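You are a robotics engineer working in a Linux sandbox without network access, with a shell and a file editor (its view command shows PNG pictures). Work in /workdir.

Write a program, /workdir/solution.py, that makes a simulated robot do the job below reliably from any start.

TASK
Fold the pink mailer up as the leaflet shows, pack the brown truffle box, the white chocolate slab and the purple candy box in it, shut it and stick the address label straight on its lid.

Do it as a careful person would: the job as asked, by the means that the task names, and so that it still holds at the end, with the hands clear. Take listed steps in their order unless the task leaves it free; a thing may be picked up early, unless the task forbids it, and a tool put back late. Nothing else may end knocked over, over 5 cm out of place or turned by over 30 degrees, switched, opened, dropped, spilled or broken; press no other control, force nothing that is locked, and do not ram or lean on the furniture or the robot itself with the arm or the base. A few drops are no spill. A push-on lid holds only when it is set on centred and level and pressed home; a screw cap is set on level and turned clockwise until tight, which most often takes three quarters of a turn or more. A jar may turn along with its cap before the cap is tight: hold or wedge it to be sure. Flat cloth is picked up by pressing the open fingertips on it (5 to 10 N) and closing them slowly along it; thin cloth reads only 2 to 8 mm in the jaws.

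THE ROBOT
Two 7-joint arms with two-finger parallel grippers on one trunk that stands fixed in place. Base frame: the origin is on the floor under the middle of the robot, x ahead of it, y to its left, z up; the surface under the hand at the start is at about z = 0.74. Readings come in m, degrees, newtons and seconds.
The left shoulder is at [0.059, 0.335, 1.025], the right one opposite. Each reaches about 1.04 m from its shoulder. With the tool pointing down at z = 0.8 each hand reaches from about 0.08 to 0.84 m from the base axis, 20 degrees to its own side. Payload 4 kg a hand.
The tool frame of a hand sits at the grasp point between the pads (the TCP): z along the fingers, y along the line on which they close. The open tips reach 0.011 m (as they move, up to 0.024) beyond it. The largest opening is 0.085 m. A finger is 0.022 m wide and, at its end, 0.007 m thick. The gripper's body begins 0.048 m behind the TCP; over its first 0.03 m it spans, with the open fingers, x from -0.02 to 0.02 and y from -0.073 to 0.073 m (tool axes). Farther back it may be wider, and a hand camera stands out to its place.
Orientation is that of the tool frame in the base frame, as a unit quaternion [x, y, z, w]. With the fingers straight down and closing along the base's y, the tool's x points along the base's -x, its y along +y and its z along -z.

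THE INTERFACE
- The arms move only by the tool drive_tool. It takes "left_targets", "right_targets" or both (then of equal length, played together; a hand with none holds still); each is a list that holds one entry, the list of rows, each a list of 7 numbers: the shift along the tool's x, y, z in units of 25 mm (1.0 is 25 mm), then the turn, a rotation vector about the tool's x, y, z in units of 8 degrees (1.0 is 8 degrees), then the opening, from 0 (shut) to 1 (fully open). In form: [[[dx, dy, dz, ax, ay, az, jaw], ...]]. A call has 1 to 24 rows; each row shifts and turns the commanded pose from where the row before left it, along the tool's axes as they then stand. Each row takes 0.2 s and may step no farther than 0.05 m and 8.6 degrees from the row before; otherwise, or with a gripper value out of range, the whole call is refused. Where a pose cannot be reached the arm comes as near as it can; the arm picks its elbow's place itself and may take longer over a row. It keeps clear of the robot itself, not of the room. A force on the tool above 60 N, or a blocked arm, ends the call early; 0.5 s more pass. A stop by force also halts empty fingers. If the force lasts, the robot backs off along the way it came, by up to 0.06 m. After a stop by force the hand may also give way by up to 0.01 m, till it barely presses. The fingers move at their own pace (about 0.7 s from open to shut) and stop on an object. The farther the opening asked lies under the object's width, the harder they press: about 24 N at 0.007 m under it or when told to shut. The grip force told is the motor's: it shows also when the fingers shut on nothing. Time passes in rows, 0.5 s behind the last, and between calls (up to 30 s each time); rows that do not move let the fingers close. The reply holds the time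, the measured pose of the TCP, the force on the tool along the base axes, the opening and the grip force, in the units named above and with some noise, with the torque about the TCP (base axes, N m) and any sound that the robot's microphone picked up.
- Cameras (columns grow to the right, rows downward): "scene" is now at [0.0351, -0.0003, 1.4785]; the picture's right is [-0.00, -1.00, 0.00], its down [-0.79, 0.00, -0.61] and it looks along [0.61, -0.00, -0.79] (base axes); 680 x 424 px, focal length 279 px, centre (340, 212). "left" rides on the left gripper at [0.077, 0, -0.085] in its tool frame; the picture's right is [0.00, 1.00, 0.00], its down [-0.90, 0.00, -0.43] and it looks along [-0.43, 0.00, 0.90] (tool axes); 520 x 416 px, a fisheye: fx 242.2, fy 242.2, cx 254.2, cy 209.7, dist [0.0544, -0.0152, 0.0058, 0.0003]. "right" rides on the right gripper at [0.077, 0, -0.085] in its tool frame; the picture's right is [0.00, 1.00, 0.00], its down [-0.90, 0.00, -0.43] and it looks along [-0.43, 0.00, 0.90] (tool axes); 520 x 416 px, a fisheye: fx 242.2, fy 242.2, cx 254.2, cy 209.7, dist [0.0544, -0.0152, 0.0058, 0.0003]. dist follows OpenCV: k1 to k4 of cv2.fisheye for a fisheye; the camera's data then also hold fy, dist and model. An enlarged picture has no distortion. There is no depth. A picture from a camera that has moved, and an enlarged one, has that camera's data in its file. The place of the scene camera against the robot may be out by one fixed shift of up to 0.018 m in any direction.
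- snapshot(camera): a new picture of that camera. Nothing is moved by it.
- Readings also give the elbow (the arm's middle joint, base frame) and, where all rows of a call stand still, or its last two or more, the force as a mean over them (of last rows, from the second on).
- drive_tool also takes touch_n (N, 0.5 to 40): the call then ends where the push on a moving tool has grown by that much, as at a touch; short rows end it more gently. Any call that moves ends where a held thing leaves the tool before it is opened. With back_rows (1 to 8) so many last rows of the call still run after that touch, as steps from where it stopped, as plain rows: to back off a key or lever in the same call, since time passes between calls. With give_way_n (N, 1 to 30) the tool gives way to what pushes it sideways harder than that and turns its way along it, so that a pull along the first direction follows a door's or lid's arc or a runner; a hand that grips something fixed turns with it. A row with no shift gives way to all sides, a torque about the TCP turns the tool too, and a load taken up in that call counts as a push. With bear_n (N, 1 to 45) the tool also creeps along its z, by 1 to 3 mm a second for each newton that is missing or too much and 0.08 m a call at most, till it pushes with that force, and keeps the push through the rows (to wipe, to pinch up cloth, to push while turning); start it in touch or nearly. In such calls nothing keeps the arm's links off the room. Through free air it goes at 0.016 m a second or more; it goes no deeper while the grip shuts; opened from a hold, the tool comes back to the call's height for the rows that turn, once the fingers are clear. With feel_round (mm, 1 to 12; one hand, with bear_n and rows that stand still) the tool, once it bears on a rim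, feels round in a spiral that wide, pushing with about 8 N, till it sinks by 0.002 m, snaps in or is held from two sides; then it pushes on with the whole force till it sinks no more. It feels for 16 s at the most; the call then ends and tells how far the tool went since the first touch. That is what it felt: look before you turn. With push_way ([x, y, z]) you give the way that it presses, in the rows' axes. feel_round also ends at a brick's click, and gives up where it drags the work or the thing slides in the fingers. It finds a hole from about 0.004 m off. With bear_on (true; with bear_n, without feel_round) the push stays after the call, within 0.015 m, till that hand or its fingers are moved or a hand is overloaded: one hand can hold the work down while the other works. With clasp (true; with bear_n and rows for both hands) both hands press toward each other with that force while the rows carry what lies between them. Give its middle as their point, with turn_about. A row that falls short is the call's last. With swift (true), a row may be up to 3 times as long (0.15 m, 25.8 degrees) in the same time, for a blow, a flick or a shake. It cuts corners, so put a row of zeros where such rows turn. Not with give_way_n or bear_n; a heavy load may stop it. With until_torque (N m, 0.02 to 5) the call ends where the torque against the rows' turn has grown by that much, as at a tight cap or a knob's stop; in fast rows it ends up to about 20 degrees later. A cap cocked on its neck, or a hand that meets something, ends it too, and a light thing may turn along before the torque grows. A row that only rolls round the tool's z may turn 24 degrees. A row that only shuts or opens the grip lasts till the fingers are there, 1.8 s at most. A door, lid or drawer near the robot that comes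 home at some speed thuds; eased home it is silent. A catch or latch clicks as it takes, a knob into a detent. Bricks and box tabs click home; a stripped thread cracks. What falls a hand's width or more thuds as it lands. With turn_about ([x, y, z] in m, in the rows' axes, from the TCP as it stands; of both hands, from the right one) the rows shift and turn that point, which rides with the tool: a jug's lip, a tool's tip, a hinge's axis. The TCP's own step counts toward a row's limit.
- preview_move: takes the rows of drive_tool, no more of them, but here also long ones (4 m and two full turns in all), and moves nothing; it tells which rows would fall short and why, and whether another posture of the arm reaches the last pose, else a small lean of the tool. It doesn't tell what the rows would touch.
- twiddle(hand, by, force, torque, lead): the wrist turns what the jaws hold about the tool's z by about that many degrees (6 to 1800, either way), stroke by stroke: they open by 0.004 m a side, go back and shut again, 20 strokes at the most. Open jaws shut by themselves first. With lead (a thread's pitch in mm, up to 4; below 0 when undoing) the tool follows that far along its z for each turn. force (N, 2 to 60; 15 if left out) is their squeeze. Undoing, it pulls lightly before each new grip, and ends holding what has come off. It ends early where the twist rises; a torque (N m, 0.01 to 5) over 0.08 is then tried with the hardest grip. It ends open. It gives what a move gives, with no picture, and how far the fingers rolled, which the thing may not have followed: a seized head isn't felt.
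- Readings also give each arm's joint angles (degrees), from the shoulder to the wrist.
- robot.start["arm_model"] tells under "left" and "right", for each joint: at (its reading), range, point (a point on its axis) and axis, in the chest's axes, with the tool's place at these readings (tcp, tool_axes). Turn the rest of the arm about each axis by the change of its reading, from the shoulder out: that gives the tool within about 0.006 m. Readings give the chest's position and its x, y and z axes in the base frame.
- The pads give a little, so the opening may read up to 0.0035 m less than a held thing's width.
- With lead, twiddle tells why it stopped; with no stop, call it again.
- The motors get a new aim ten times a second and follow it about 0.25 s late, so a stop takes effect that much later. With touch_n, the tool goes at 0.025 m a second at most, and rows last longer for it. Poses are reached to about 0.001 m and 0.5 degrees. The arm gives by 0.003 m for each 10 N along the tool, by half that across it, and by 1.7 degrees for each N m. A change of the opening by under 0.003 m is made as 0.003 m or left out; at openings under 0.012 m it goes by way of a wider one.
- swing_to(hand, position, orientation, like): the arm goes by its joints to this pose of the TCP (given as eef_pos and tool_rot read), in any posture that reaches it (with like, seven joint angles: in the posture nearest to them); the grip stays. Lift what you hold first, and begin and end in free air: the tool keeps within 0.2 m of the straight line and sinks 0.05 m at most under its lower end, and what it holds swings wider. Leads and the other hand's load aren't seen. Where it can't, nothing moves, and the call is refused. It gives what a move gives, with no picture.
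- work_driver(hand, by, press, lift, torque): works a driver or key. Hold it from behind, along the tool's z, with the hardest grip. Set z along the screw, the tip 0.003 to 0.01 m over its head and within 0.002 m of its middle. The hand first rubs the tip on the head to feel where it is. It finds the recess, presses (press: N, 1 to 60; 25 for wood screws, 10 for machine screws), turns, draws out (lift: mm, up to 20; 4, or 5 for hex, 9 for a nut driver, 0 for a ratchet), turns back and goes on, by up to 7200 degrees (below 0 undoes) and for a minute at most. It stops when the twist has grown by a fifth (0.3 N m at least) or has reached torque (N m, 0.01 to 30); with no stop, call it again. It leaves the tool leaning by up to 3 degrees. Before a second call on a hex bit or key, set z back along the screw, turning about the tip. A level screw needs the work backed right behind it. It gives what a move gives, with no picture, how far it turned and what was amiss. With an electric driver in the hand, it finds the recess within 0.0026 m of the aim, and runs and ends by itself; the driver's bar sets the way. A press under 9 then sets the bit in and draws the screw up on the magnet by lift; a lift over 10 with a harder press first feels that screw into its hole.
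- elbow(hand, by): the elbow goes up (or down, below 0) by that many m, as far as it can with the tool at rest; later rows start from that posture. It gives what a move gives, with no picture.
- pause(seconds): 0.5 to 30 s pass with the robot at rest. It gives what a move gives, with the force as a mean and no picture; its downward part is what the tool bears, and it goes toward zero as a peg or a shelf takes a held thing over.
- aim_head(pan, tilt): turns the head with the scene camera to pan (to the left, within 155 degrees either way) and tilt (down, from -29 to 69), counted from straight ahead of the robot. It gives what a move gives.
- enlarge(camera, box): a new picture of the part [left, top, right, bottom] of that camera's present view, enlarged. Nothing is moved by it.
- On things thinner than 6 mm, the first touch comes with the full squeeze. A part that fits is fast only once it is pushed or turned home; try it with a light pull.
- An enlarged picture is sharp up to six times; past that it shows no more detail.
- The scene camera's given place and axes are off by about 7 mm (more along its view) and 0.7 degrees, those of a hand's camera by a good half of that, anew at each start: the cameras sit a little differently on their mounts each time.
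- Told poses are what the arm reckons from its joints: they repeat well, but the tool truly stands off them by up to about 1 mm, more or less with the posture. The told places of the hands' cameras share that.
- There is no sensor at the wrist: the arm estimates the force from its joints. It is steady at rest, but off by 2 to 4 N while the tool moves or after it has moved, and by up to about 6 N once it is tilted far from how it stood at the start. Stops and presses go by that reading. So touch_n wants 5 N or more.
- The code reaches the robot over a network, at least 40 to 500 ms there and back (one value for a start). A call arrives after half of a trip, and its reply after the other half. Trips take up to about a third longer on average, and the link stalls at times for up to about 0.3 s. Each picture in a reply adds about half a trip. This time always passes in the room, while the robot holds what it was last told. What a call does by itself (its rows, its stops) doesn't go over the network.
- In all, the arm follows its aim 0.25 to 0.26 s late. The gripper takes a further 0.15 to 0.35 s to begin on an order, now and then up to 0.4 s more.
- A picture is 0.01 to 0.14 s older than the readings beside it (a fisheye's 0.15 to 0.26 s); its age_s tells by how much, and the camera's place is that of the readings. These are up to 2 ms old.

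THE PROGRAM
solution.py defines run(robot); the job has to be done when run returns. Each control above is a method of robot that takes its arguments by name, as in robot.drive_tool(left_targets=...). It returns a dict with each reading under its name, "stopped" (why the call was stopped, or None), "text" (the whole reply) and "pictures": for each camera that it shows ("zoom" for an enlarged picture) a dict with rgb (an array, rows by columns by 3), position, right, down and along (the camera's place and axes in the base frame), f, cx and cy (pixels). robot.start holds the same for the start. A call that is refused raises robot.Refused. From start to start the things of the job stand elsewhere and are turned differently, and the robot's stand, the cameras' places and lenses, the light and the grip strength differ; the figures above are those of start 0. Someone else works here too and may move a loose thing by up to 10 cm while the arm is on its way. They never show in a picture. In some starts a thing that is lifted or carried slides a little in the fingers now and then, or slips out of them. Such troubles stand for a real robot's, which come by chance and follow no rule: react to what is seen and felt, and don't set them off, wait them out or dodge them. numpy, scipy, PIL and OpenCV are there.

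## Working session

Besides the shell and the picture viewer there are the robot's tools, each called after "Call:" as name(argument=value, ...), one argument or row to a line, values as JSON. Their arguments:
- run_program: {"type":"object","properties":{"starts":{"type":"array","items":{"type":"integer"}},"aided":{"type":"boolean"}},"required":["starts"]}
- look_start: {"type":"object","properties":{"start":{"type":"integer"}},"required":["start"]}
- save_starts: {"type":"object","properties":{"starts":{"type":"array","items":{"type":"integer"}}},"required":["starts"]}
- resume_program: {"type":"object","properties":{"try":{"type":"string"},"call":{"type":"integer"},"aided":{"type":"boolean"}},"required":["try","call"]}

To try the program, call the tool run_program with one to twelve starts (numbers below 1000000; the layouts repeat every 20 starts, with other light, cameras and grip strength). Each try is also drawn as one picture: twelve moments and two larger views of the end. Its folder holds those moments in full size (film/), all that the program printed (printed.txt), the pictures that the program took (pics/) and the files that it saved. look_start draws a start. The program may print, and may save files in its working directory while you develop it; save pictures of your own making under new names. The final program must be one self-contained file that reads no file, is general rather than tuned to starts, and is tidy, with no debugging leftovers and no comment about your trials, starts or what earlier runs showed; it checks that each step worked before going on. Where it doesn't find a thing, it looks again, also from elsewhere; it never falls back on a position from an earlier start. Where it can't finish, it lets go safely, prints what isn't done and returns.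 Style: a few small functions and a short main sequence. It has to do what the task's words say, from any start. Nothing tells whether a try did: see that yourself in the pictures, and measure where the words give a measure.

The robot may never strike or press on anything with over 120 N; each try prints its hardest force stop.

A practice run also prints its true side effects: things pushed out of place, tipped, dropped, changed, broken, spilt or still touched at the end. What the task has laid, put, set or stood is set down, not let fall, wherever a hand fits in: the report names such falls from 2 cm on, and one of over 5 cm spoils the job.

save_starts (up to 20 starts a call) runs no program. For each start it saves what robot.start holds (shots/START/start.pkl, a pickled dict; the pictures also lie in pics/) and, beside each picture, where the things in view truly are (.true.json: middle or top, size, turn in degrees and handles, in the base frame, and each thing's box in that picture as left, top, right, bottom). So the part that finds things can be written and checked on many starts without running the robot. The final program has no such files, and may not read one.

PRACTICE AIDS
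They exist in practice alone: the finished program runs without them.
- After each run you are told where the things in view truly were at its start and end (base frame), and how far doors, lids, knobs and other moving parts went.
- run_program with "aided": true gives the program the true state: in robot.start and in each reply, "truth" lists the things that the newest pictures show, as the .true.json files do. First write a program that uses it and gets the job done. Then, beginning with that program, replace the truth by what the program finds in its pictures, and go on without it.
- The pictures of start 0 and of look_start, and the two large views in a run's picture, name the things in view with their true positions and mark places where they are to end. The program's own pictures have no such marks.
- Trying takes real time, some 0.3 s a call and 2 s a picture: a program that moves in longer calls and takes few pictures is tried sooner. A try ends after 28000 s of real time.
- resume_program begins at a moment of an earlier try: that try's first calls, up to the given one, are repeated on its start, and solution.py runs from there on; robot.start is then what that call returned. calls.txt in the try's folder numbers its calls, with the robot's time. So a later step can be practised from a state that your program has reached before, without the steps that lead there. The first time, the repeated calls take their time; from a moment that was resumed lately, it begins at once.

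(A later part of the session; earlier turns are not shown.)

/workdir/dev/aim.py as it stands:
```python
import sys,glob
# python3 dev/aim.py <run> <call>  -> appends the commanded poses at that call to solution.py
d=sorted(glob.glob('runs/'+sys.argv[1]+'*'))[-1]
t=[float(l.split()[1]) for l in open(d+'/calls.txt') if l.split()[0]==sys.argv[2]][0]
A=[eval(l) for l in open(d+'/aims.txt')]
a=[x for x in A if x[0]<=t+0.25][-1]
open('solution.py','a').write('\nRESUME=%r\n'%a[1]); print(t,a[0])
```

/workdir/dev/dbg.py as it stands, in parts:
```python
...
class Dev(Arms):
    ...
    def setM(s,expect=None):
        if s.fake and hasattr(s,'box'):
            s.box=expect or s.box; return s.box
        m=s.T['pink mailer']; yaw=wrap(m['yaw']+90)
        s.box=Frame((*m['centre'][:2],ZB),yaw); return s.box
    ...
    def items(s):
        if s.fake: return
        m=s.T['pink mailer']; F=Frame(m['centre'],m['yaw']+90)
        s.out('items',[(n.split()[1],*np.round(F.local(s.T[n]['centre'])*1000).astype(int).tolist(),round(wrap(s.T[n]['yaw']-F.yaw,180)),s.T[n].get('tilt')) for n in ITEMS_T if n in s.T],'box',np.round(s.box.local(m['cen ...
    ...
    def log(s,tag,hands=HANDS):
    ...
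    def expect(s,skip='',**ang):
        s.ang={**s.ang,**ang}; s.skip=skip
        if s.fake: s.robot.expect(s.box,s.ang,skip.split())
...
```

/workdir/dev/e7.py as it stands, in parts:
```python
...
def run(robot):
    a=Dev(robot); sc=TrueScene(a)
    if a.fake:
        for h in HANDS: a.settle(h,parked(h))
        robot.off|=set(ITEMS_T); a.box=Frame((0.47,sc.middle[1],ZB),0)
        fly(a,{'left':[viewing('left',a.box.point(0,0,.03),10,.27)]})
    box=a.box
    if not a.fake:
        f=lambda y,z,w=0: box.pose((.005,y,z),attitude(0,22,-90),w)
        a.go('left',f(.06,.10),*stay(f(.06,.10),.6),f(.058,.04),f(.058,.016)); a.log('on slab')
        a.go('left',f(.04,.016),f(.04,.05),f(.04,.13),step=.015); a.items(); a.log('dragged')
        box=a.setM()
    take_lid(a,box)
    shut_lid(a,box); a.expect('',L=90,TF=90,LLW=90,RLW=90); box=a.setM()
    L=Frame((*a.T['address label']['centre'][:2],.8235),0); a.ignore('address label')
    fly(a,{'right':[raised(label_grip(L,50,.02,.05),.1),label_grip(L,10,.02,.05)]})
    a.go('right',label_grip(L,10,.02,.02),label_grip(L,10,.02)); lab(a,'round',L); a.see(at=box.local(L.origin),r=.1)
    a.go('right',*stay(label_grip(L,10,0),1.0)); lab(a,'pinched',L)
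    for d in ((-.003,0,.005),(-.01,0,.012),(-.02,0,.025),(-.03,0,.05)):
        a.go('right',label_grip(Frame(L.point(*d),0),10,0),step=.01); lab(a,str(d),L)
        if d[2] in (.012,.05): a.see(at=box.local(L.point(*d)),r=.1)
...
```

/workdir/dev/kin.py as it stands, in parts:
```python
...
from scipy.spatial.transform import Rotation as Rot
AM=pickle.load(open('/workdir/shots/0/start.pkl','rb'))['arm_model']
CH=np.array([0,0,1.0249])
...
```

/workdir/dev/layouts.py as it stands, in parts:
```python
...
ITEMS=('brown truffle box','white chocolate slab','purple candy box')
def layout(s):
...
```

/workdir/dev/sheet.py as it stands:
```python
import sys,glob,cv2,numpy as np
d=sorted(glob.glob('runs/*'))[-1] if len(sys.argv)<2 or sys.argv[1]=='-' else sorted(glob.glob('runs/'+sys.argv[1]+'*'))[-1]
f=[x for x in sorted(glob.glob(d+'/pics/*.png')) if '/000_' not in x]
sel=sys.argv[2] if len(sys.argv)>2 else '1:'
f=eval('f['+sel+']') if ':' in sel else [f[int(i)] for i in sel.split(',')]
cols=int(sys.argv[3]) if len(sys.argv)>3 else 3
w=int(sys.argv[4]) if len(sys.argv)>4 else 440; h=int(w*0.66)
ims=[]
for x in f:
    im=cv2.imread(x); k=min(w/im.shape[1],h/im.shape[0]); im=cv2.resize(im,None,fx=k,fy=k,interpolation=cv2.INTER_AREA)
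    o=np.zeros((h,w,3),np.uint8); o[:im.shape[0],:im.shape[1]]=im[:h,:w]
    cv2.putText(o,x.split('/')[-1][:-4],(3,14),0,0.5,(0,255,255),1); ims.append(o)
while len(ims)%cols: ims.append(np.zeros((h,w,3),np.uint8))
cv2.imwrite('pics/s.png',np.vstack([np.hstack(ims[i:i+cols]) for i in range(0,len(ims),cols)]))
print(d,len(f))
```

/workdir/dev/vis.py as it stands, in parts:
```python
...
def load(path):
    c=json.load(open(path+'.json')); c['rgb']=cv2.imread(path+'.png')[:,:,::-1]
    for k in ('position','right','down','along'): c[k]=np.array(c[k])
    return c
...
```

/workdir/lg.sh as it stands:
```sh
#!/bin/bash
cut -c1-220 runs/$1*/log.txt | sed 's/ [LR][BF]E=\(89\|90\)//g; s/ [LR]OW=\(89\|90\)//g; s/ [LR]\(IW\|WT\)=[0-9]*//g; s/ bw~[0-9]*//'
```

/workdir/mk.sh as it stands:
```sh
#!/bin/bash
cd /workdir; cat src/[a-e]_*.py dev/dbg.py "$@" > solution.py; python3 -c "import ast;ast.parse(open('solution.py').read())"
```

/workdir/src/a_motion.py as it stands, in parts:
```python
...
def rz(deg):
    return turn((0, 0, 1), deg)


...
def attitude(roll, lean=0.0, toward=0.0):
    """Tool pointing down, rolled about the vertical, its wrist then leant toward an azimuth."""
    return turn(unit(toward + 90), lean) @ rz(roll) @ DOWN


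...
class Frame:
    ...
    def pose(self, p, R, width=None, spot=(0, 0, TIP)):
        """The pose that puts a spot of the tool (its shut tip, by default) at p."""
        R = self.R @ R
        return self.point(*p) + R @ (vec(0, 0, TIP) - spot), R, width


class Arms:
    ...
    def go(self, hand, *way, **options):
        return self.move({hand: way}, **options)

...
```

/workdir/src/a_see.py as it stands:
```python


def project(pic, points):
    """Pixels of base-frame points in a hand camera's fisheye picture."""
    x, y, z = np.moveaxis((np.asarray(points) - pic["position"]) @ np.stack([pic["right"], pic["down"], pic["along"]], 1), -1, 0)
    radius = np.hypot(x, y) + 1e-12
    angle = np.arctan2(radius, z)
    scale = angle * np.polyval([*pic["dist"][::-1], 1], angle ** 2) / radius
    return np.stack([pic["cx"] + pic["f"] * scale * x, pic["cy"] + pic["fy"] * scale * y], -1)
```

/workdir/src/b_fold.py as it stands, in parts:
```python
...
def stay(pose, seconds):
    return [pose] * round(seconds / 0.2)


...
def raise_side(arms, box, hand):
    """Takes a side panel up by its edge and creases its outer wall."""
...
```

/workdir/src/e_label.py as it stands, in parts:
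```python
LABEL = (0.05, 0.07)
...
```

View /workdir/pics/s.png

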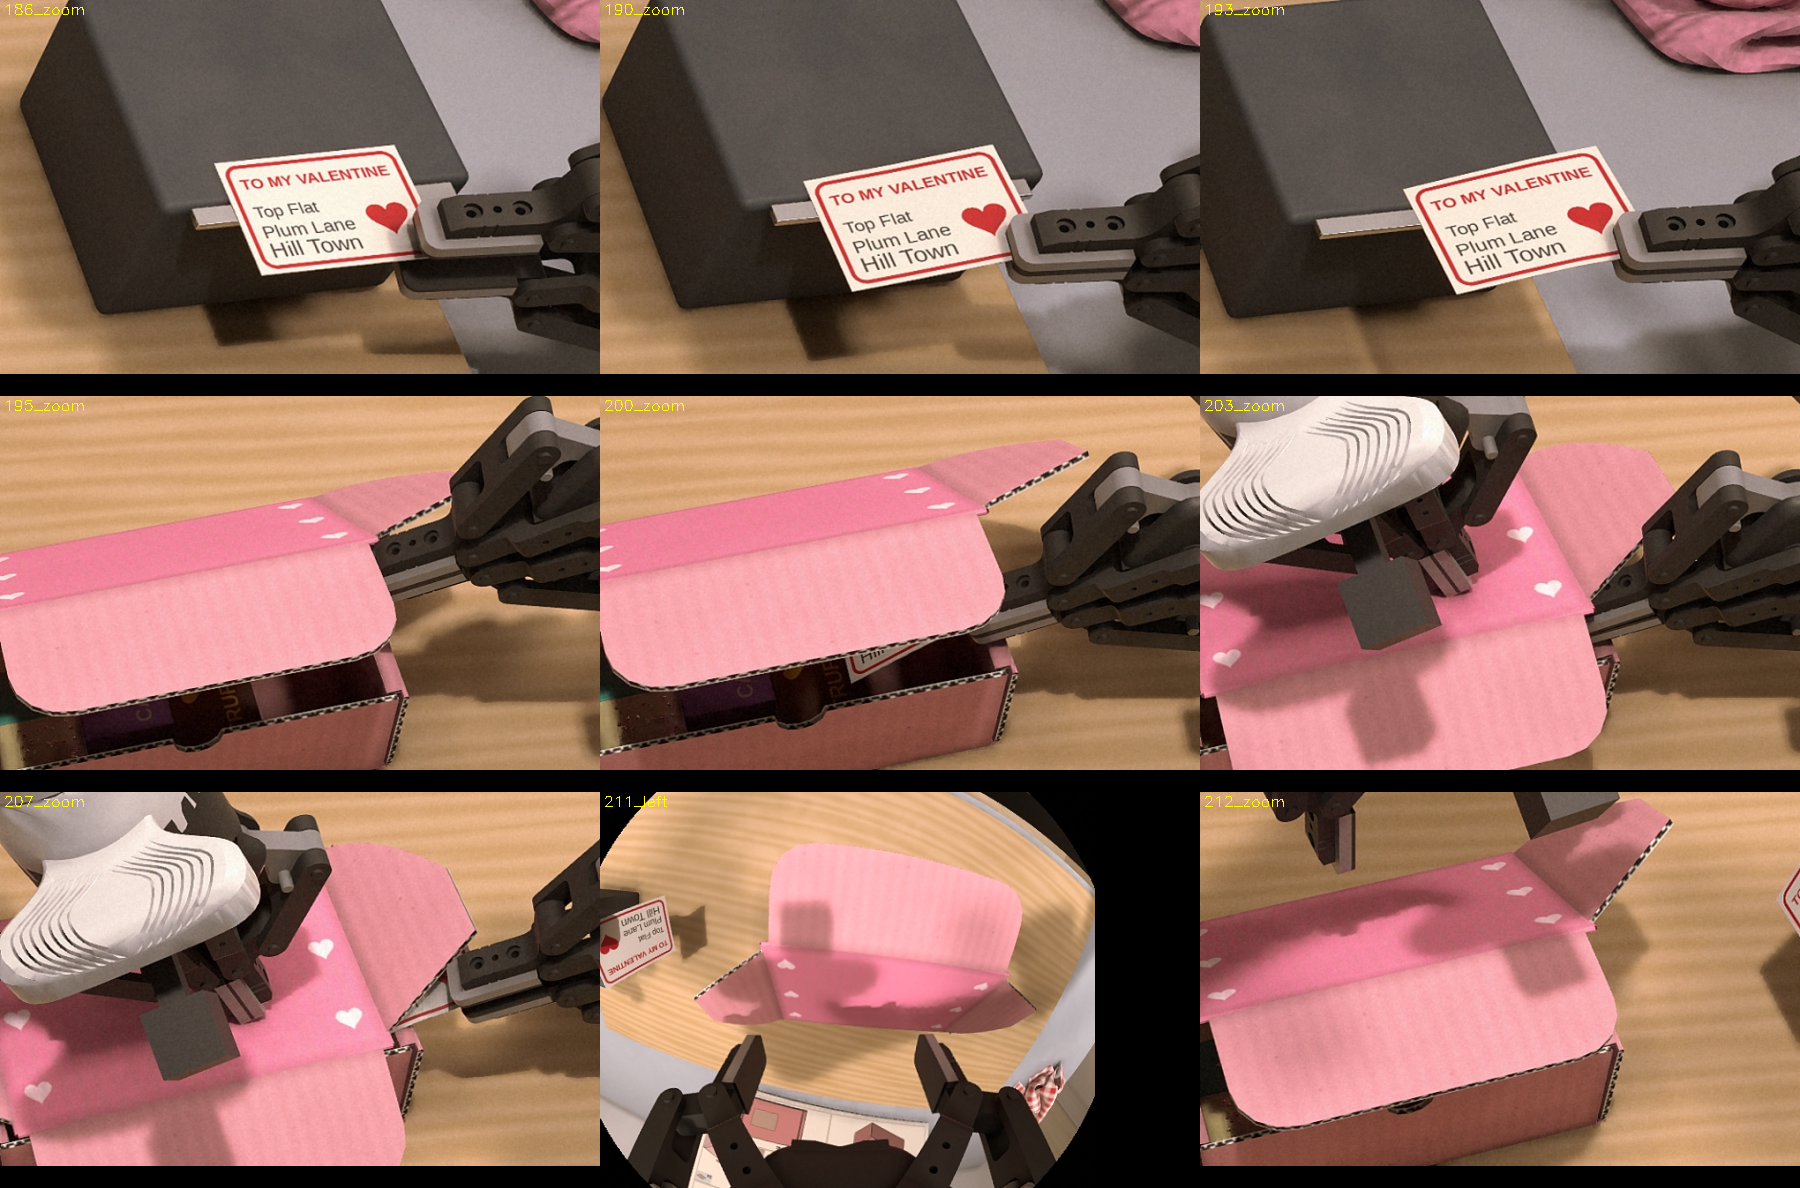

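```bash
cd /workdir
python3 - <<'E'
s=open('dev/e7.py').read()
i=s.index("    if not a.fake:\n        f=lambda y"); j=s.index("    take_lid")
s=s[:i]+'''    a.expect("", FW=90, BW=90, L=0, TF=12, **{c + k: 90 for c in "LR" for k in ("OW", "WT", "IW", "FE", "BE")})
    f=lambda y,z,w=0: box.pose((.0,y,z),attitude(0,20,-150),w)
    a.go('left',*stay(f(.03,.15),.8),f(.052,.06),f(.056,.03),f(.056,.016)); a.log('on slab')
    a.go('left',f(.034,.016),f(.034,.05),f(.03,.15),step=.015); a.items(); a.log('dragged')
    box=a.setM()
'''+s[j:]
open('dev/e7.py','w').write(s)
E
./mk.sh dev/e7.py; python3 dev/fake.py 11 -l;  python3 dev/aim.py 040_start11 120
```

```text
time [94]
shut_lid:744 | left knuckle-LOW 0 ALL
shut_lid:744 | left knuckle-LWT 0 ALL
top:868 | right tip-label feeder 9 ALL
top:869 | right tip-label feeder 8 ALL
top:882 | right tip-RLW 1 ALL
top:882 | right tip-RWT 2 ALL
top:882 | right tip-RIW 2 ALL
top:882 | right tip-ROW 2 ALL
319.9 319.6
```

Call:
resume_program(
  try="040_start11",
  call=120,
  aided=true,
)

```text
start 11: the program ran to its end; ended at 422 s after 55 calls; force stops 0; side effects: none; picture: runs/044_start11/film.png
truly, at the start (base frame, m): pink mailer middle [0.426, -0.143, 0.749], turned -50.0 degrees; brown truffle box middle [0.445, 0.264, 0.757], turned 51.0 degrees; pink mailer inside top [0.429, -0.14, 0.751], turned -50.0 degrees; white chocolate slab middle [0.294, 0.257, 0.756], turned -83.0 degrees; purple candy box middle [0.598, 0.162, 0.757], turned 147.0 degrees; address label middle [0.413, -0.44, 0.824], turned -90.0 degrees; pink mailer right outer wall middle [0.506, -0.239, 0.749], turned to 0.0 degrees (shut 90.0, open 0.0); pink mailer right back ear middle [0.566, -0.176, 0.749], turned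 to 0.0 degrees (shut 90.0, open 0.0); pink mailer right wall top middle [0.528, -0.266, 0.749], turned to -0.0 degrees (shut 90.0, open 0.0); pink mailer right inner wall middle [0.55, -0.292, 0.749], turned to -0.0 degrees (shut 90.0, open 0.0); parcel board middle [0.46, -0.12, 0.744], turned -90.0 degrees; pink mailer back wall middle [0.494, -0.086, 0.749], turned to -0.0 degrees (shut 90.0, open 0.0); pink mailer right front ear middle [0.433, -0.287, 0.749], turned to -0.0 degrees (shut 90.0, open 0.0); pink mailer front wall middle [0.359, -0.199, 0.749], turned to 0.0 degrees (shut 90.0, open 0.0); pink mailer right lid wing middle [0.628, -0.112, 0.749], turned to 0.0 degrees (shut 90.0, open 0.0); pink mailer lid middle [0.56, -0.031, 0.749], turned to 0.0 degrees (shut 90.0, open 0.0)
truly, at the end (base frame, m): pink mailer middle [0.477, -0.112, 0.749], turned -86.0 degrees; address label middle [0.48, -0.132, 0.812], turned -85.0 degrees; pink mailer lid middle [0.478, -0.112, 0.81], turned to 91.5 degrees (shut 90.0, open 0.0); pink mailer left wall top middle [0.47, -0.022, 0.813], turned to 82.7 degrees (shut 90.0, open 0.0); pink mailer back wall middle [0.533, -0.108, 0.781], turned to 90.9 degrees (shut 90.0, open 0.0); pink mailer right wall top middle [0.483, -0.202, 0.812], turned to 92.5 degrees (shut 90.0, open 0.0); pink mailer left lid wing middle [0.473, -0.035, 0.788], turned to 103.3 degrees (shut 90.0, open 0.0); pink mailer right lid wing middle [0.484, -0.194, 0.787], turned to 89.0 degrees (shut 90.0, open 0.0); pink mailer left inner wall middle [0.471, -0.025, 0.782], turned to 96.6 degrees (shut 90.0, open 0.0); pink mailer tuck flap middle [0.423, -0.115, 0.78], turned to 88.1 degrees (shut 90.0, open 0.0); pink mailer front wall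 middle [0.42, -0.116, 0.781], turned to 89.4 degrees (shut 90.0, open 0.0); pink mailer right outer wall middle [0.484, -0.205, 0.781], turned to 89.6 degrees (shut 90.0, open 0.0); pink mailer right front ear middle [0.452, -0.204, 0.78], turned to 89.5 degrees (shut 90.0, open 0.0); pink mailer left outer wall middle [0.47, -0.018, 0.781], turned to 89.6 degrees (shut 90.0, open 0.0); pink mailer right inner wall middle [0.483, -0.198, 0.781], turned to 86.8 degrees (shut 90.0, open 0.0); pink mailer left front ear middle [0.439, -0.024, 0.78], turned to 89.5 degrees (shut 90.0, open 0.0)
truly, parts that move: pink mailer right outer wall turns from 90 (shut) to 0 (open) degrees: 0 at the start, 0 to 89.6 on the way, 89.6 at the end; pink mailer right back ear turns from 90 (shut) to 0 (open) degrees: 0 at the start, 0 to 0 on the way, 0 at the end; pink mailer right wall top turns from 90 (shut) to 0 (open) degrees: -0 at the start, -0 to 92.8 on the way, 92.5 at the end; pink mailer right inner wall turns from 90 (shut) to 0 (open) degrees: -0 at the start, -0 to 86.8 on the way, 86.8 at the end; pink mailer back wall turns from 90 (shut) to 0 (open) degrees: -0 at the start, -0 to 91.2 on the way, 90.9 at the end; pink mailer right front ear turns from 90 (shut) to 0 (open) degrees: -0 at the start, -0 to 89.5 on the way, 89.5 at the end; pink mailer front wall turns from 90 (shut) to 0 (open) degrees: 0 at the start, 0 to 89.6 on the way, 89.4 at the end; pink mailer right lid wing turns from 90 (shut) to 0 (open) degrees: 0 at the start, 0 to 112.9 on the way, 89 at the end
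```

```bash
cd /workdir; ./lg.sh 044 | grep -v "^w45\|^w105\|^let go\|^r45\|^flap\|label (" | sed 's/ feeder.*//'; python3 dev/sheet.py 044 -6: 3 600
```

```text
on slab  t325 l -1,58,22 F-3,2,15 w0.0 r 47,-282,221 F0,0,0 w0.0 | d0,0,1 y0 BW=89 FW=90
items [('truffle', 2, -57, 11, -1, 0), ('chocolate', 8, 38, 10, -4, 0), ('candy', 4, -3, 11, -4, 0)] box [0. 0. 1.] 0.0
dragged  t329 l -2,31,149 F0,0,-1 w0.0 r 47,-282,221 F2,-1,0 w0.0 | d0,0,1 y0 BW=89 FW=90 TF=12
clamped  t341 l 55,63,131 F2,-1,7 w6.1 r 54,1,193 F2,-1,14 w3.2 | d0,0,2 y0 BW=90 FW=90 LLW=172 TF=11
frest    t350 l 55,63,131 F2,-1,7 w6.1 r 43,43,211 F0,-2,-0 w0.0 | d1,0,1 y1 BW=90 FW=90 LLW=172 TF=55
r112     t356 l 55,63,131 F0,0,8 w6.1 r 21,-75,132 F3,-3,0 w0.0 | d0,0,2 y0 LLW=172 RLW=113 TF=55
lowered  t362 l 6,66,110 F4,0,4 w6.1 r -20,-81,80 F3,-2,2 w0.0 | d4,3,2 y2 LLW=172 L=46 RLW=98
at flap  t366 l 5,65,110 F5,-1,4 w6.1 r -54,43,168 F-1,-4,3 w0.0 | d4,3,1 y2 BW=91 FW=90 LLW=172 L=46 TF=55
f120     t368 l 7,65,109 F4,-2,4 w6.1 r -46,43,101 F-4,-0,4 w0.0 | d5,2,2 y3 BW=91 FW=90 LLW=172 L=46 TF=114
in       t370 l -6,65,89 F6,-3,4 w6.1 r -57,42,77 F0,-1,2 w0.0 | d7,4,2 y4 BW=91 FW=90 LLW=172 L=67 TF=104
on top   t372 l -7,66,87 F2,0,3 w6.1 r -26,-3,103 F3,0,6 w0.0 | d6,4,1 y4 FW=89 LLW=172 L=68 RLW=88 TF=104
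out      t374 l -33,109,94 F3,-0,0 w12.0 r -26,-5,102 F2,-2,4 w0.0 | d5,6,1 y4 FW=89 LLW=104 L=69 RLW=89 TF=104
80       t378 l -2,181,158 F0,1,0 w11.5 r -32,-4,83 F4,-1,5 w0.0 | d5,6,1 y4 FW=89 LLW=103 L=79 RLW=89 TF=99
90       t380 l -2,181,158 F0,1,0 w11.5 r -33,-4,68 F2,-1,5 w0.0 | d5,6,1 y4 FW=89 LLW=103 L=88 RLW=89 TF=92
pressed  t382 l -2,181,158 F0,1,0 w11.5 r -32,-4,62 F4,-1,8 w0.0 | d5,6,1 y4 FW=89 LLW=103 L=91 RLW=89 TF=88
shut     t384 l -2,181,158 F0,-0,1 w11.5 r -33,-4,148 F2,-1,1 w0.0 | d5,6,1 y4 FW=89 LLW=103 L=91 RLW=89 TF=88
  label round t389 [ 0.   0.  -0.5] yaw 0.0 tilt 0 [0.823, 0.824] True R [-20. -23.  -1.] [ 2. -0.  2.] w20.0
  label pinched t392 [0.  1.  1.5] yaw 0.0 tilt 0 [0.823, 0.827] True R [-21. -23.   2.] [ 3. -2.  8.] w0.8
  label over t401 [-1.6 -5.1 44.2] yaw 2.0 tilt 32 [0.838, 0.88] True R [-21. -24.  59.] [ 1. -1.  3.] w0.3
  label up0.030 t403 [-0.5 -3.2 16.2] yaw 1.0 tilt 29 [0.813, 0.85] True R [-20. -23.  29.] [ 2. -1.  2.] w0.3
  label up0.018 t404 [-0.3 -1.2 10.2] yaw 1.0 tilt 19 [0.812, 0.838] True R [-20. -23.  18.] [4. 0. 4.] w0.3
  label up0.009 t405 [-0.3 -0.2  6.2] yaw 1.0 tilt 9 [0.812, 0.829] True R [-20. -23.   9.] [ 0. -2.  4.] w0.3
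  label pressed t409 [-0.3 -0.2  5.2] yaw 1.0 tilt 13 [0.811, 0.829] True R [-20. -23.   9.] [ 1. -1.  3.] w0.3
pressed  t409 l 0,7,65 F0,2,8 w0.0 r -18,-41,76 F1,-1,3 w0.3 | d0,1,1 y0 BW=91 LLW=103 L=92 RLW=89 TF=88
  label opened t410 [-0.3 -0.2  4.2] yaw 1.0 tilt 15 [0.811, 0.828] True R [-20. -23.  12.] [2. 0. 0.] w8.0
  label back0.008 t412 [-0.3 -1.2  3.2] yaw 1.0 tilt 11 [0.811, 0.825] True R [-20. -31.  11.] [-0.  1.  1.] w8.0
  label back0.018 t413 [-0.4 -2.2 -1.8] yaw 1.0 tilt 4 [0.811, 0.815] True R [-21. -41.  12.] [3. 2. 2.] w8.0
  label back0.040 t414 [-0.4 -2.2 -1.8] yaw 1.0 tilt 4 [0.811, 0.815] True R [-20. -63.  12.] [2. 1. 1.] w8.0
  label wiped t419 [-0.4 -2.2 -2.8] yaw 1.0 tilt 2 [0.811, 0.814] True R [ -20. -150.   80.] [2. 0. 2.] w8.0
  label end t421 [-0.4 -2.2 -2.8] yaw 1.0 tilt 2 [0.811, 0.814] True R [ -20. -150.   80.] [ 1. -1.  2.] w8.0
end      t421 l 29,7,143 F-1,-1,0 w85.1 r -18,-168,147 F1,-1,2 w8.0 | d0,0,1 y0 BW=91 FW=89 LLW=103 L=92 RLW=89 TF=88
runs/044_start11 6
```

View /workdir/pics/s.png

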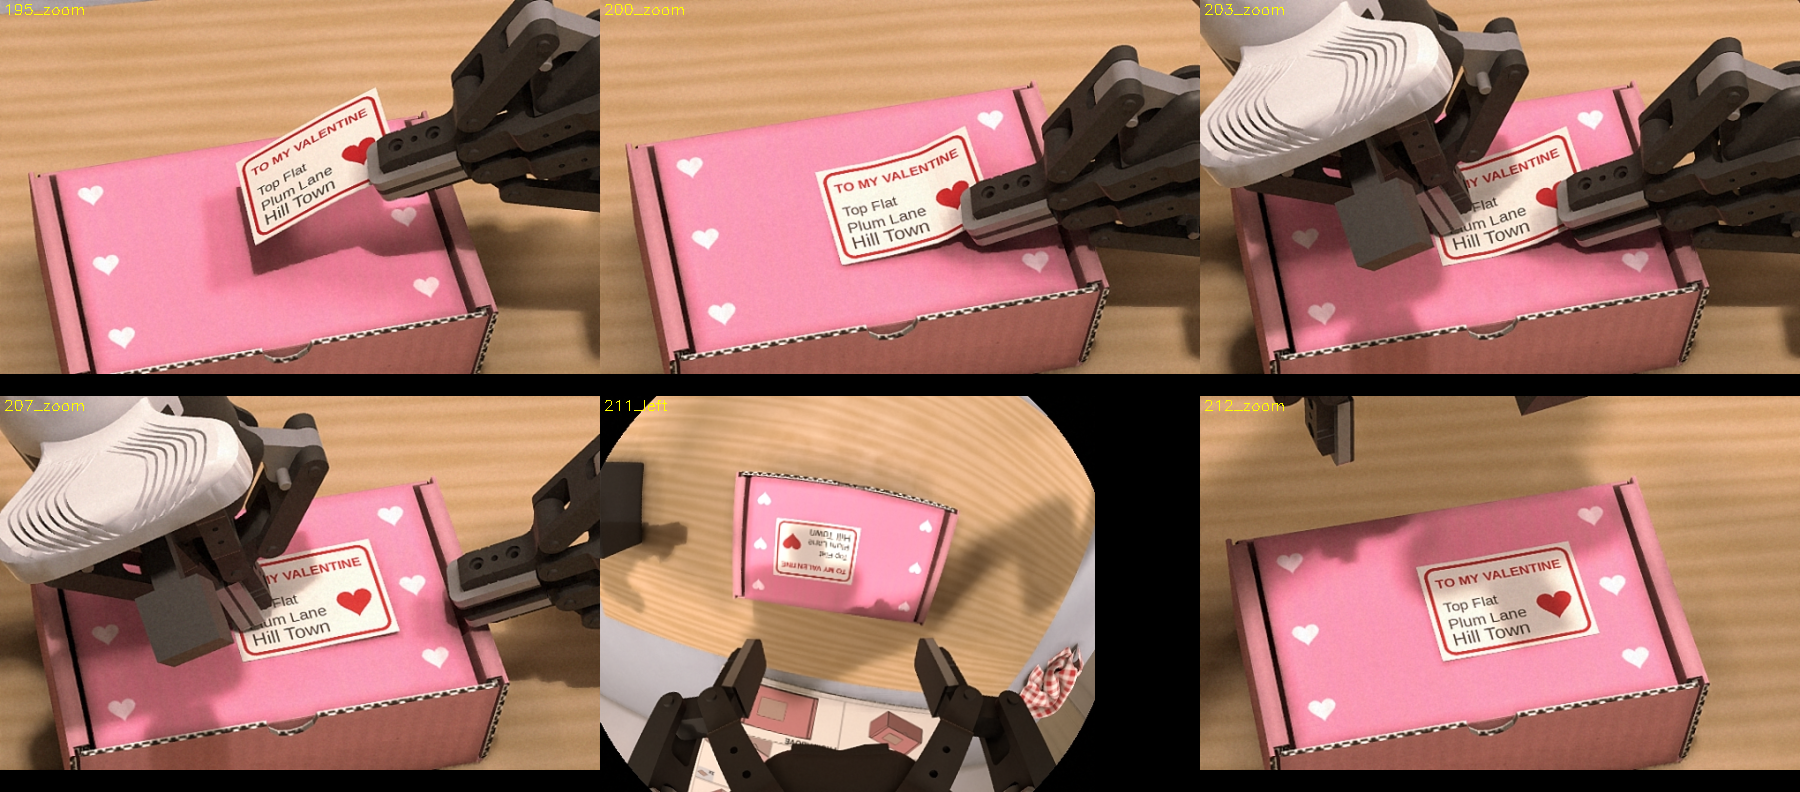

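```bash
cd /workdir
cp dev/e7.py dev/e7_ok.py; for s in 18 4; do echo == $s; grep -n "took\|set \|NOTE\|items" runs/040_start$s/log.txt | tail -14 | cut -c1-330 | sed 's/ [LR][BF]E=\(89\|90\)//g; s/ [LR]OW=\(89\|90\)//g; s/ [LR]\(IW\|WT\)=[0-9]*//g; s/ bw~[0-9]*//'; cat runs/040_start$s/printed.txt | tail -5; done
```

```text
== 18
25:NOTE t151 heard: click, click []
39:NOTE t215 heard: click, click []
43:took     t236 l 118,279,6 F2,-0,2 w40.1 | d0,1,1 y0 BW=89
44:NOTE t237 stopped in row 4 (left hand): the held thing left the tool; the commanded pose is now the measured one []
45:set      t245 l 5,-18,8 F0,0,2 w33.3 | d0,0,1 y0 BW=89 FW=89
46:items [('truffle', 124, 272, 8, 87, 0), ('chocolate', 80, 377, 7, 37, 0), ('candy', 183, 248, 8, -79, 0)] box [0. 0. 1.] 0.0
47:took     t257 l 80,377,7 F0,0,2 w39.4 | d0,0,1 y0
48:NOTE t258 stopped in row 4 (left hand): the held thing left the tool; the commanded pose is now the measured one []
49:set      t264 l 5,18,8 F-0,-0,2 w30.9 | d0,0,1 y0 BW=89 FW=89
50:items [('truffle', 124, 272, 8, 87, 0), ('chocolate', 76, 372, 7, 34, 0), ('candy', 183, 248, 8, -79, 0)] box [0. 0. 1.] 0.0
51:took     t277 l 182,249,7 F1,1,0 w42.2 | d0,0,1 y0 BW=89
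52:set      t286 l 5,2,9 F-1,-1,4 w42.2 | d0,0,1 y0 BW=89 FW=89
53:items [('truffle', 124, 272, 8, 87, 0), ('chocolate', 76, 372, 7, 34, 0), ('candy', 4, 2, 11, 0, 0)] box [0. 0. 1.] 0.0
55:items [('truffle', 124, 272, 8, 87, 0), ('chocolate', 76, 372, 7, 34, 0), ('candy', 4, 2, 11, 0, 0)] box [0. 0. 1.] 0.0
== 4
24:NOTE t166 heard: click, click []
38:NOTE t238 heard: click, click []
42:took     t264 l 59,338,6 F1,0,0 w40.0 | d0,3,1 y0 BW=89
43:NOTE t269 heard: thud | stopped in row 10 (left hand): the held thing left the tool; the commanded pose is now the measured one []
44:set      t272 l 5,-18,8 F0,-3,2 w31.3 | d0,0,1 y0 BW=89 FW=90
45:items [('truffle', -13, 206, 8, 0, 0), ('chocolate', 216, 243, 7, -82, 0), ('candy', 168, 375, 8, -43, 0)] box [0. 0. 1.] 0.0
46:took     t288 l 216,244,6 F-2,-0,-0 w39.1 | d0,0,1 y0 BW=89
47:set      t297 l 5,19,9 F-1,0,3 w39.1 | d0,0,1 y0 BW=89 FW=90
48:items [('truffle', -13, 206, 8, 0, 0), ('chocolate', 7, 55, 10, -5, 0), ('candy', 168, 375, 8, -43, 0)] box [0. 0. 1.] 0.0
49:took     t315 | d0,0,1 y0
50:set      t328 l 6,1,10 F2,-2,4 w42.0 | d0,0,1 y0 BW=89 FW=90
51:items [('truffle', -13, 206, 8, 0, 0), ('chocolate', 6, 58, 10, -6, 0), ('candy', 6, 1, 11, 0, 0)] box [0. 0. 1.] 0.0
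53:items [('truffle', -13, 206, 8, 0, 0), ('chocolate', 6, 58, 10, -6, 0), ('candy', 6, 1, 11, 0, 0)] box [0. 0. 1.] 0.0
```

```bash
cd /workdir; for r in 035 036 040; do for d in runs/${r}_start*; do echo -n "$d: "; python3 - $d <<'E'
import sys,re
o=[];on=False
for l in open(sys.argv[1]+'/log.txt'):
    t=l.split()[0]
    if t=='rest': on=True
    if t=='astride': break
    if not on or t in('way',): continue
    if t=='NOTE':
        if 'click' in l: o.append('CLICK')
        continue
    m=re.search(r'BW=(\d+)|bw~(\d+)',l); b=(m.group(1) or m.group(2)) if m else '?'
    x=re.search(r'LWT=(\d+)',l); e=re.search(r'LBE=(-?\d+)',l); F=re.search(r' l \S+ F\S+,(-?\d+) w(\S+)',l)
    o.append(f"{t}:{b}"+(f"/T{x.group(1)}" if x and t in('squeeze','palm','down') else '')+(f"/E{e.group(1)}" if e and t in('eared','outer') else '')+(f"/F{F.group(1)}w{F.group(2)}" if F and t=='palm' else ''))
print(' '.join(o))
E
done; done; grep -h "palm\|squeeze" runs/040_start18/log.txt runs/040_start4/log.txt| cut -c1-190
```

```text
runs/035_start0: rest:92 before:92 pinch:89 carried:83 ear:80 eared:80 ear:80 eared:?/E85 nudged:92 lift:91 pinch:91 up:89 outer:88/E89 over:88 down:88/T99 squeeze:88/T94 drag:88 locked:?
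runs/035_start11: rest:94 before:94 pinch:92 carried:88 ear:82 eared:81 ear:81 eared:?/E86 nudged:92 lift:? pinch:92 up:? outer:?/E89 over:? down:?/T98 squeeze:?/T91 drag:? locked:?
runs/035_start19: 
runs/035_start4: rest:95 before:95 pinch:91 carried:86 ear:82 eared:82 ear:82 eared:82/E80 nudged:92 lift:92 pinch:91 up:85 outer:84/E89 over:84 down:85/T87 squeeze:85/T70 drag:85 locked:?
runs/035_start7: rest:96 before:95 pinch:92 carried:86 ear:86 eared:86 ear:86 eared:?/E-41 nudged:99 lift:95 pinch:95 up:94 outer:?/E-69 over:84 down:?/T31 squeeze:?/T56 drag:? locked:?
runs/036_start0: rest:94 pinch:90 carried:83 ear:81 ear:81 eared:?/E91 nudged:92 lift:92 pinch:92 up:91 outer:91/E91 down:91/T99 squeeze:90/T71 open:? CLICK rim:? locked1:? pinch:90 carried:90 ear:90 ear:? eared:?/E90 nudged:? lift:? pinch:? up:? outer:? down:?/T86 squeeze:?/T86 open:? CLICK rim:? locked1:? end:?
runs/036_start11: rest:94 pinch:91 carried:86 ear:81 ear:81 eared:?/E90 nudged:92 lift:? pinch:92 up:? outer:?/E90 down:82/T65 squeeze:?/T61 open:? rim:? locked1:? pinch:84
runs/036_start19: rest:93 pinch:90 carried:85 ear:80 ear:80 eared:?/E91 nudged:92 lift:92 pinch:92 up:? outer:?/E91 down:82/T63 squeeze:82/T60 open:? rim:? locked1:? pinch:82
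runs/036_start4: rest:95 pinch:91 carried:84 ear:81 ear:81 eared:?/E92 nudged:92 lift:92 pinch:92 up:? outer:?/E92 down:83/T82 squeeze:83/T69 open:? rim:? locked1:? pinch:85
runs/040_start11: rest:94 pinch:92 carried:87 ear:81 ear:81 eared:81/E92 lift:81 pinch:? up:81 outer:81/E92 down:82/T77 squeeze:83/T69 CLICK palm:83/T84/F48w10.9
runs/040_start18: rest:94 pinch:92 carried:88 ear:81 ear:81 eared:81/E90 lift:81 pinch:81 up:81 outer:81/E90 down:82/T61 squeeze:82/T58 palm:82/T75/F53w9.9 CLICK palm:83/T85/F53w9.5
runs/040_start19: rest:93 pinch:90 carried:83 ear:80 ear:80 eared:81/E90 lift:81 pinch:80 up:81 outer:80/E90 down:81/T58 squeeze:81/T58 palm:82/T66/F48w9.6 palm:82/T75/F45w9.6 palm:83/T70/F48w10.5 CLICK palm:83/T82/F45w9.6
runs/040_start4: rest:95 pinch:91 carried:85 ear:81 ear:81 eared:81/E92 lift:81 pinch:81 up:81 outer:81/E92 down:82/T77 squeeze:82/T69 CLICK palm:83/T86/F57w9.9
squeeze  t142 l -20,90,28 F-1,-3,10 w9.2 | d0,0,1 y0 BW=82 FW=88 LBE=90 LFE=90 LIW=121 LOW=90 LWT=58
palm     t148 l 30,90,17 F-9,-3,53 w9.9 | d0,0,1 y0 BW=82 FW=88 LBE=90 LFE=90 LIW=105 LOW=90 LWT=75
palm     t151 l 30,90,17 F-10,-0,53 w9.5 | d0,0,1 y0 BW=83 FW=88 LBE=90 LFE=90 LIW=95 LOW=90 LWT=85
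squeeze  t210 r -20,-90,22 F-0,-2,1 w9.2 | d1,-1,2 y0 tilt1 LBE=90 LFE=90 LIW=94 LOW=90 LWT=86 RBE=90 RFE=90 RIW=109 ROW=90 RWT=71
palm     t215 r 31,-90,16 F-6,-14,48 w11.9 | d1,-1,1 y0 LFE=90 LIW=94 LOW=90 LWT=86 RBE=90 RFE=90 RIW=86 ROW=90 RWT=94
squeeze  t159 l -19,91,21 F-1,-1,-0 w9.3 | d1,-0,2 y0 BW=82 FW=89 LBE=90 LFE=90 LIW=111 LOW=90 LWT=69
palm     t166 l 30,90,16 F-13,3,57 w9.9 | d1,-0,1 y0 BW=83 FW=89 LBE=90 LFE=90 LIW=95 LOW=90 LWT=86
squeeze  t232 r -19,-90,23 F-2,-4,1 w9.3 | d0,-1,2 y0 LBE=90 LFE=90 LIW=94 LOW=90 LWT=87 RBE=90 RFE=90 RIW=109 ROW=90 RWT=71
palm     t238 r 31,-89,16 F-7,-9,44 w11.9 | d1,-1,1 y0 LBE=90 LFE=90 LIW=94 LOW=90 LWT=87 RBE=90 RFE=90 RIW=86 ROW=90 RWT=94
```

```bash
cd /workdir
python3 - <<'E'
import sys,pickle,numpy as np,cv2; sys.path.insert(0,'dev')
from layouts import layout,ITEMS
exec(open('src/a_see.py').read())
s=pickle.load(open('shots/0/start.pkl','rb')); print({k:(v if k!='rgb' else v.shape) for k,v in s['pictures']['left'].items()}); print({k:(v if k!='rgb' else v.shape) for k,v in s['pictures']['scene'].items()})
ims=[]
for n in range(20):
    s=pickle.load(open(f'shots/{n}/start.pkl','rb'))
    ims.append(cv2.resize(s['pictures']['left']['rgb'],(325,260),interpolation=cv2.INTER_AREA)[...,::-1])
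cv2.imwrite('pics/s.png',np.vstack([np.hstack(ims[i:i+5]) for i in range(0,20,5)]))
# smallest gaps between items
import fake
for n in range(20):
    T=layout(n); B={k:fake.one(T[k]['centre'],T[k]['size'],T[k]['yaw']) for k in ITEMS}; o=[]
    for k in ITEMS:
        c=np.array(T[k]['centre']); R=fake.rz(T[k]['yaw'])
        P=np.array([c+R@(x,y,0) for x in (-.011,0,.011) for y in (-.037,-.03,.03,.037)])
        o.append(int(min(fake.dist(B[j],P).min() for j in ITEMS[ITEMS.index(k)+1:])*1000) if k!=ITEMS[2] else '-')
    print(n,o[:2],end='; ')
E
```

```text
{'position': array([0.4159, 0.2278, 1.1197]), 'right': array([-0.0016,  1.    , -0.0015]), 'down': array([0.9033, 0.0021, 0.429 ]), 'along': array([ 4.290e-01, -7.000e-04, -9.033e-01]), 'f': 242.2, 'cx': 254.2, 'cy': 209.7, 'fy': 242.2, 'dist': array([ 0.0544, -0.0152,  0.0058,  0.0003]), 'model': 'fisheye', 'age_s': 0.185, 'rgb': (416, 520, 3)}
{'position': array([ 3.5100e-02, -3.0000e-04,  1.4785e+00]), 'right': array([-0.0032, -1.    ,  0.    ]), 'down': array([-0.7891,  0.0025, -0.6142]), 'along': array([ 0.6142, -0.002 , -0.7891]), 'f': 278.8, 'cx': 340.0, 'cy': 212.0, 'age_s': 0.034, 'rgb': (424, 680, 3)}
0 [152, 16]; 1 [50, 125]; 2 [68, 244]; 3 [42, 159]; 4 [72, 89]; 5 [94, 49]; 6 [73, 57]; 7 [86, 55]; 8 [27, 47]; 9 [94, 44]; 10 [36, 174]; 11 [97, 246]; 12 [131, 56]; 13 [40, 44]; 14 [89, 64]; 15 [69, 216]; 16 [17, 211]; 17 [87, 39]; 18 [2, 91]; 19 [65, 232]; 
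```

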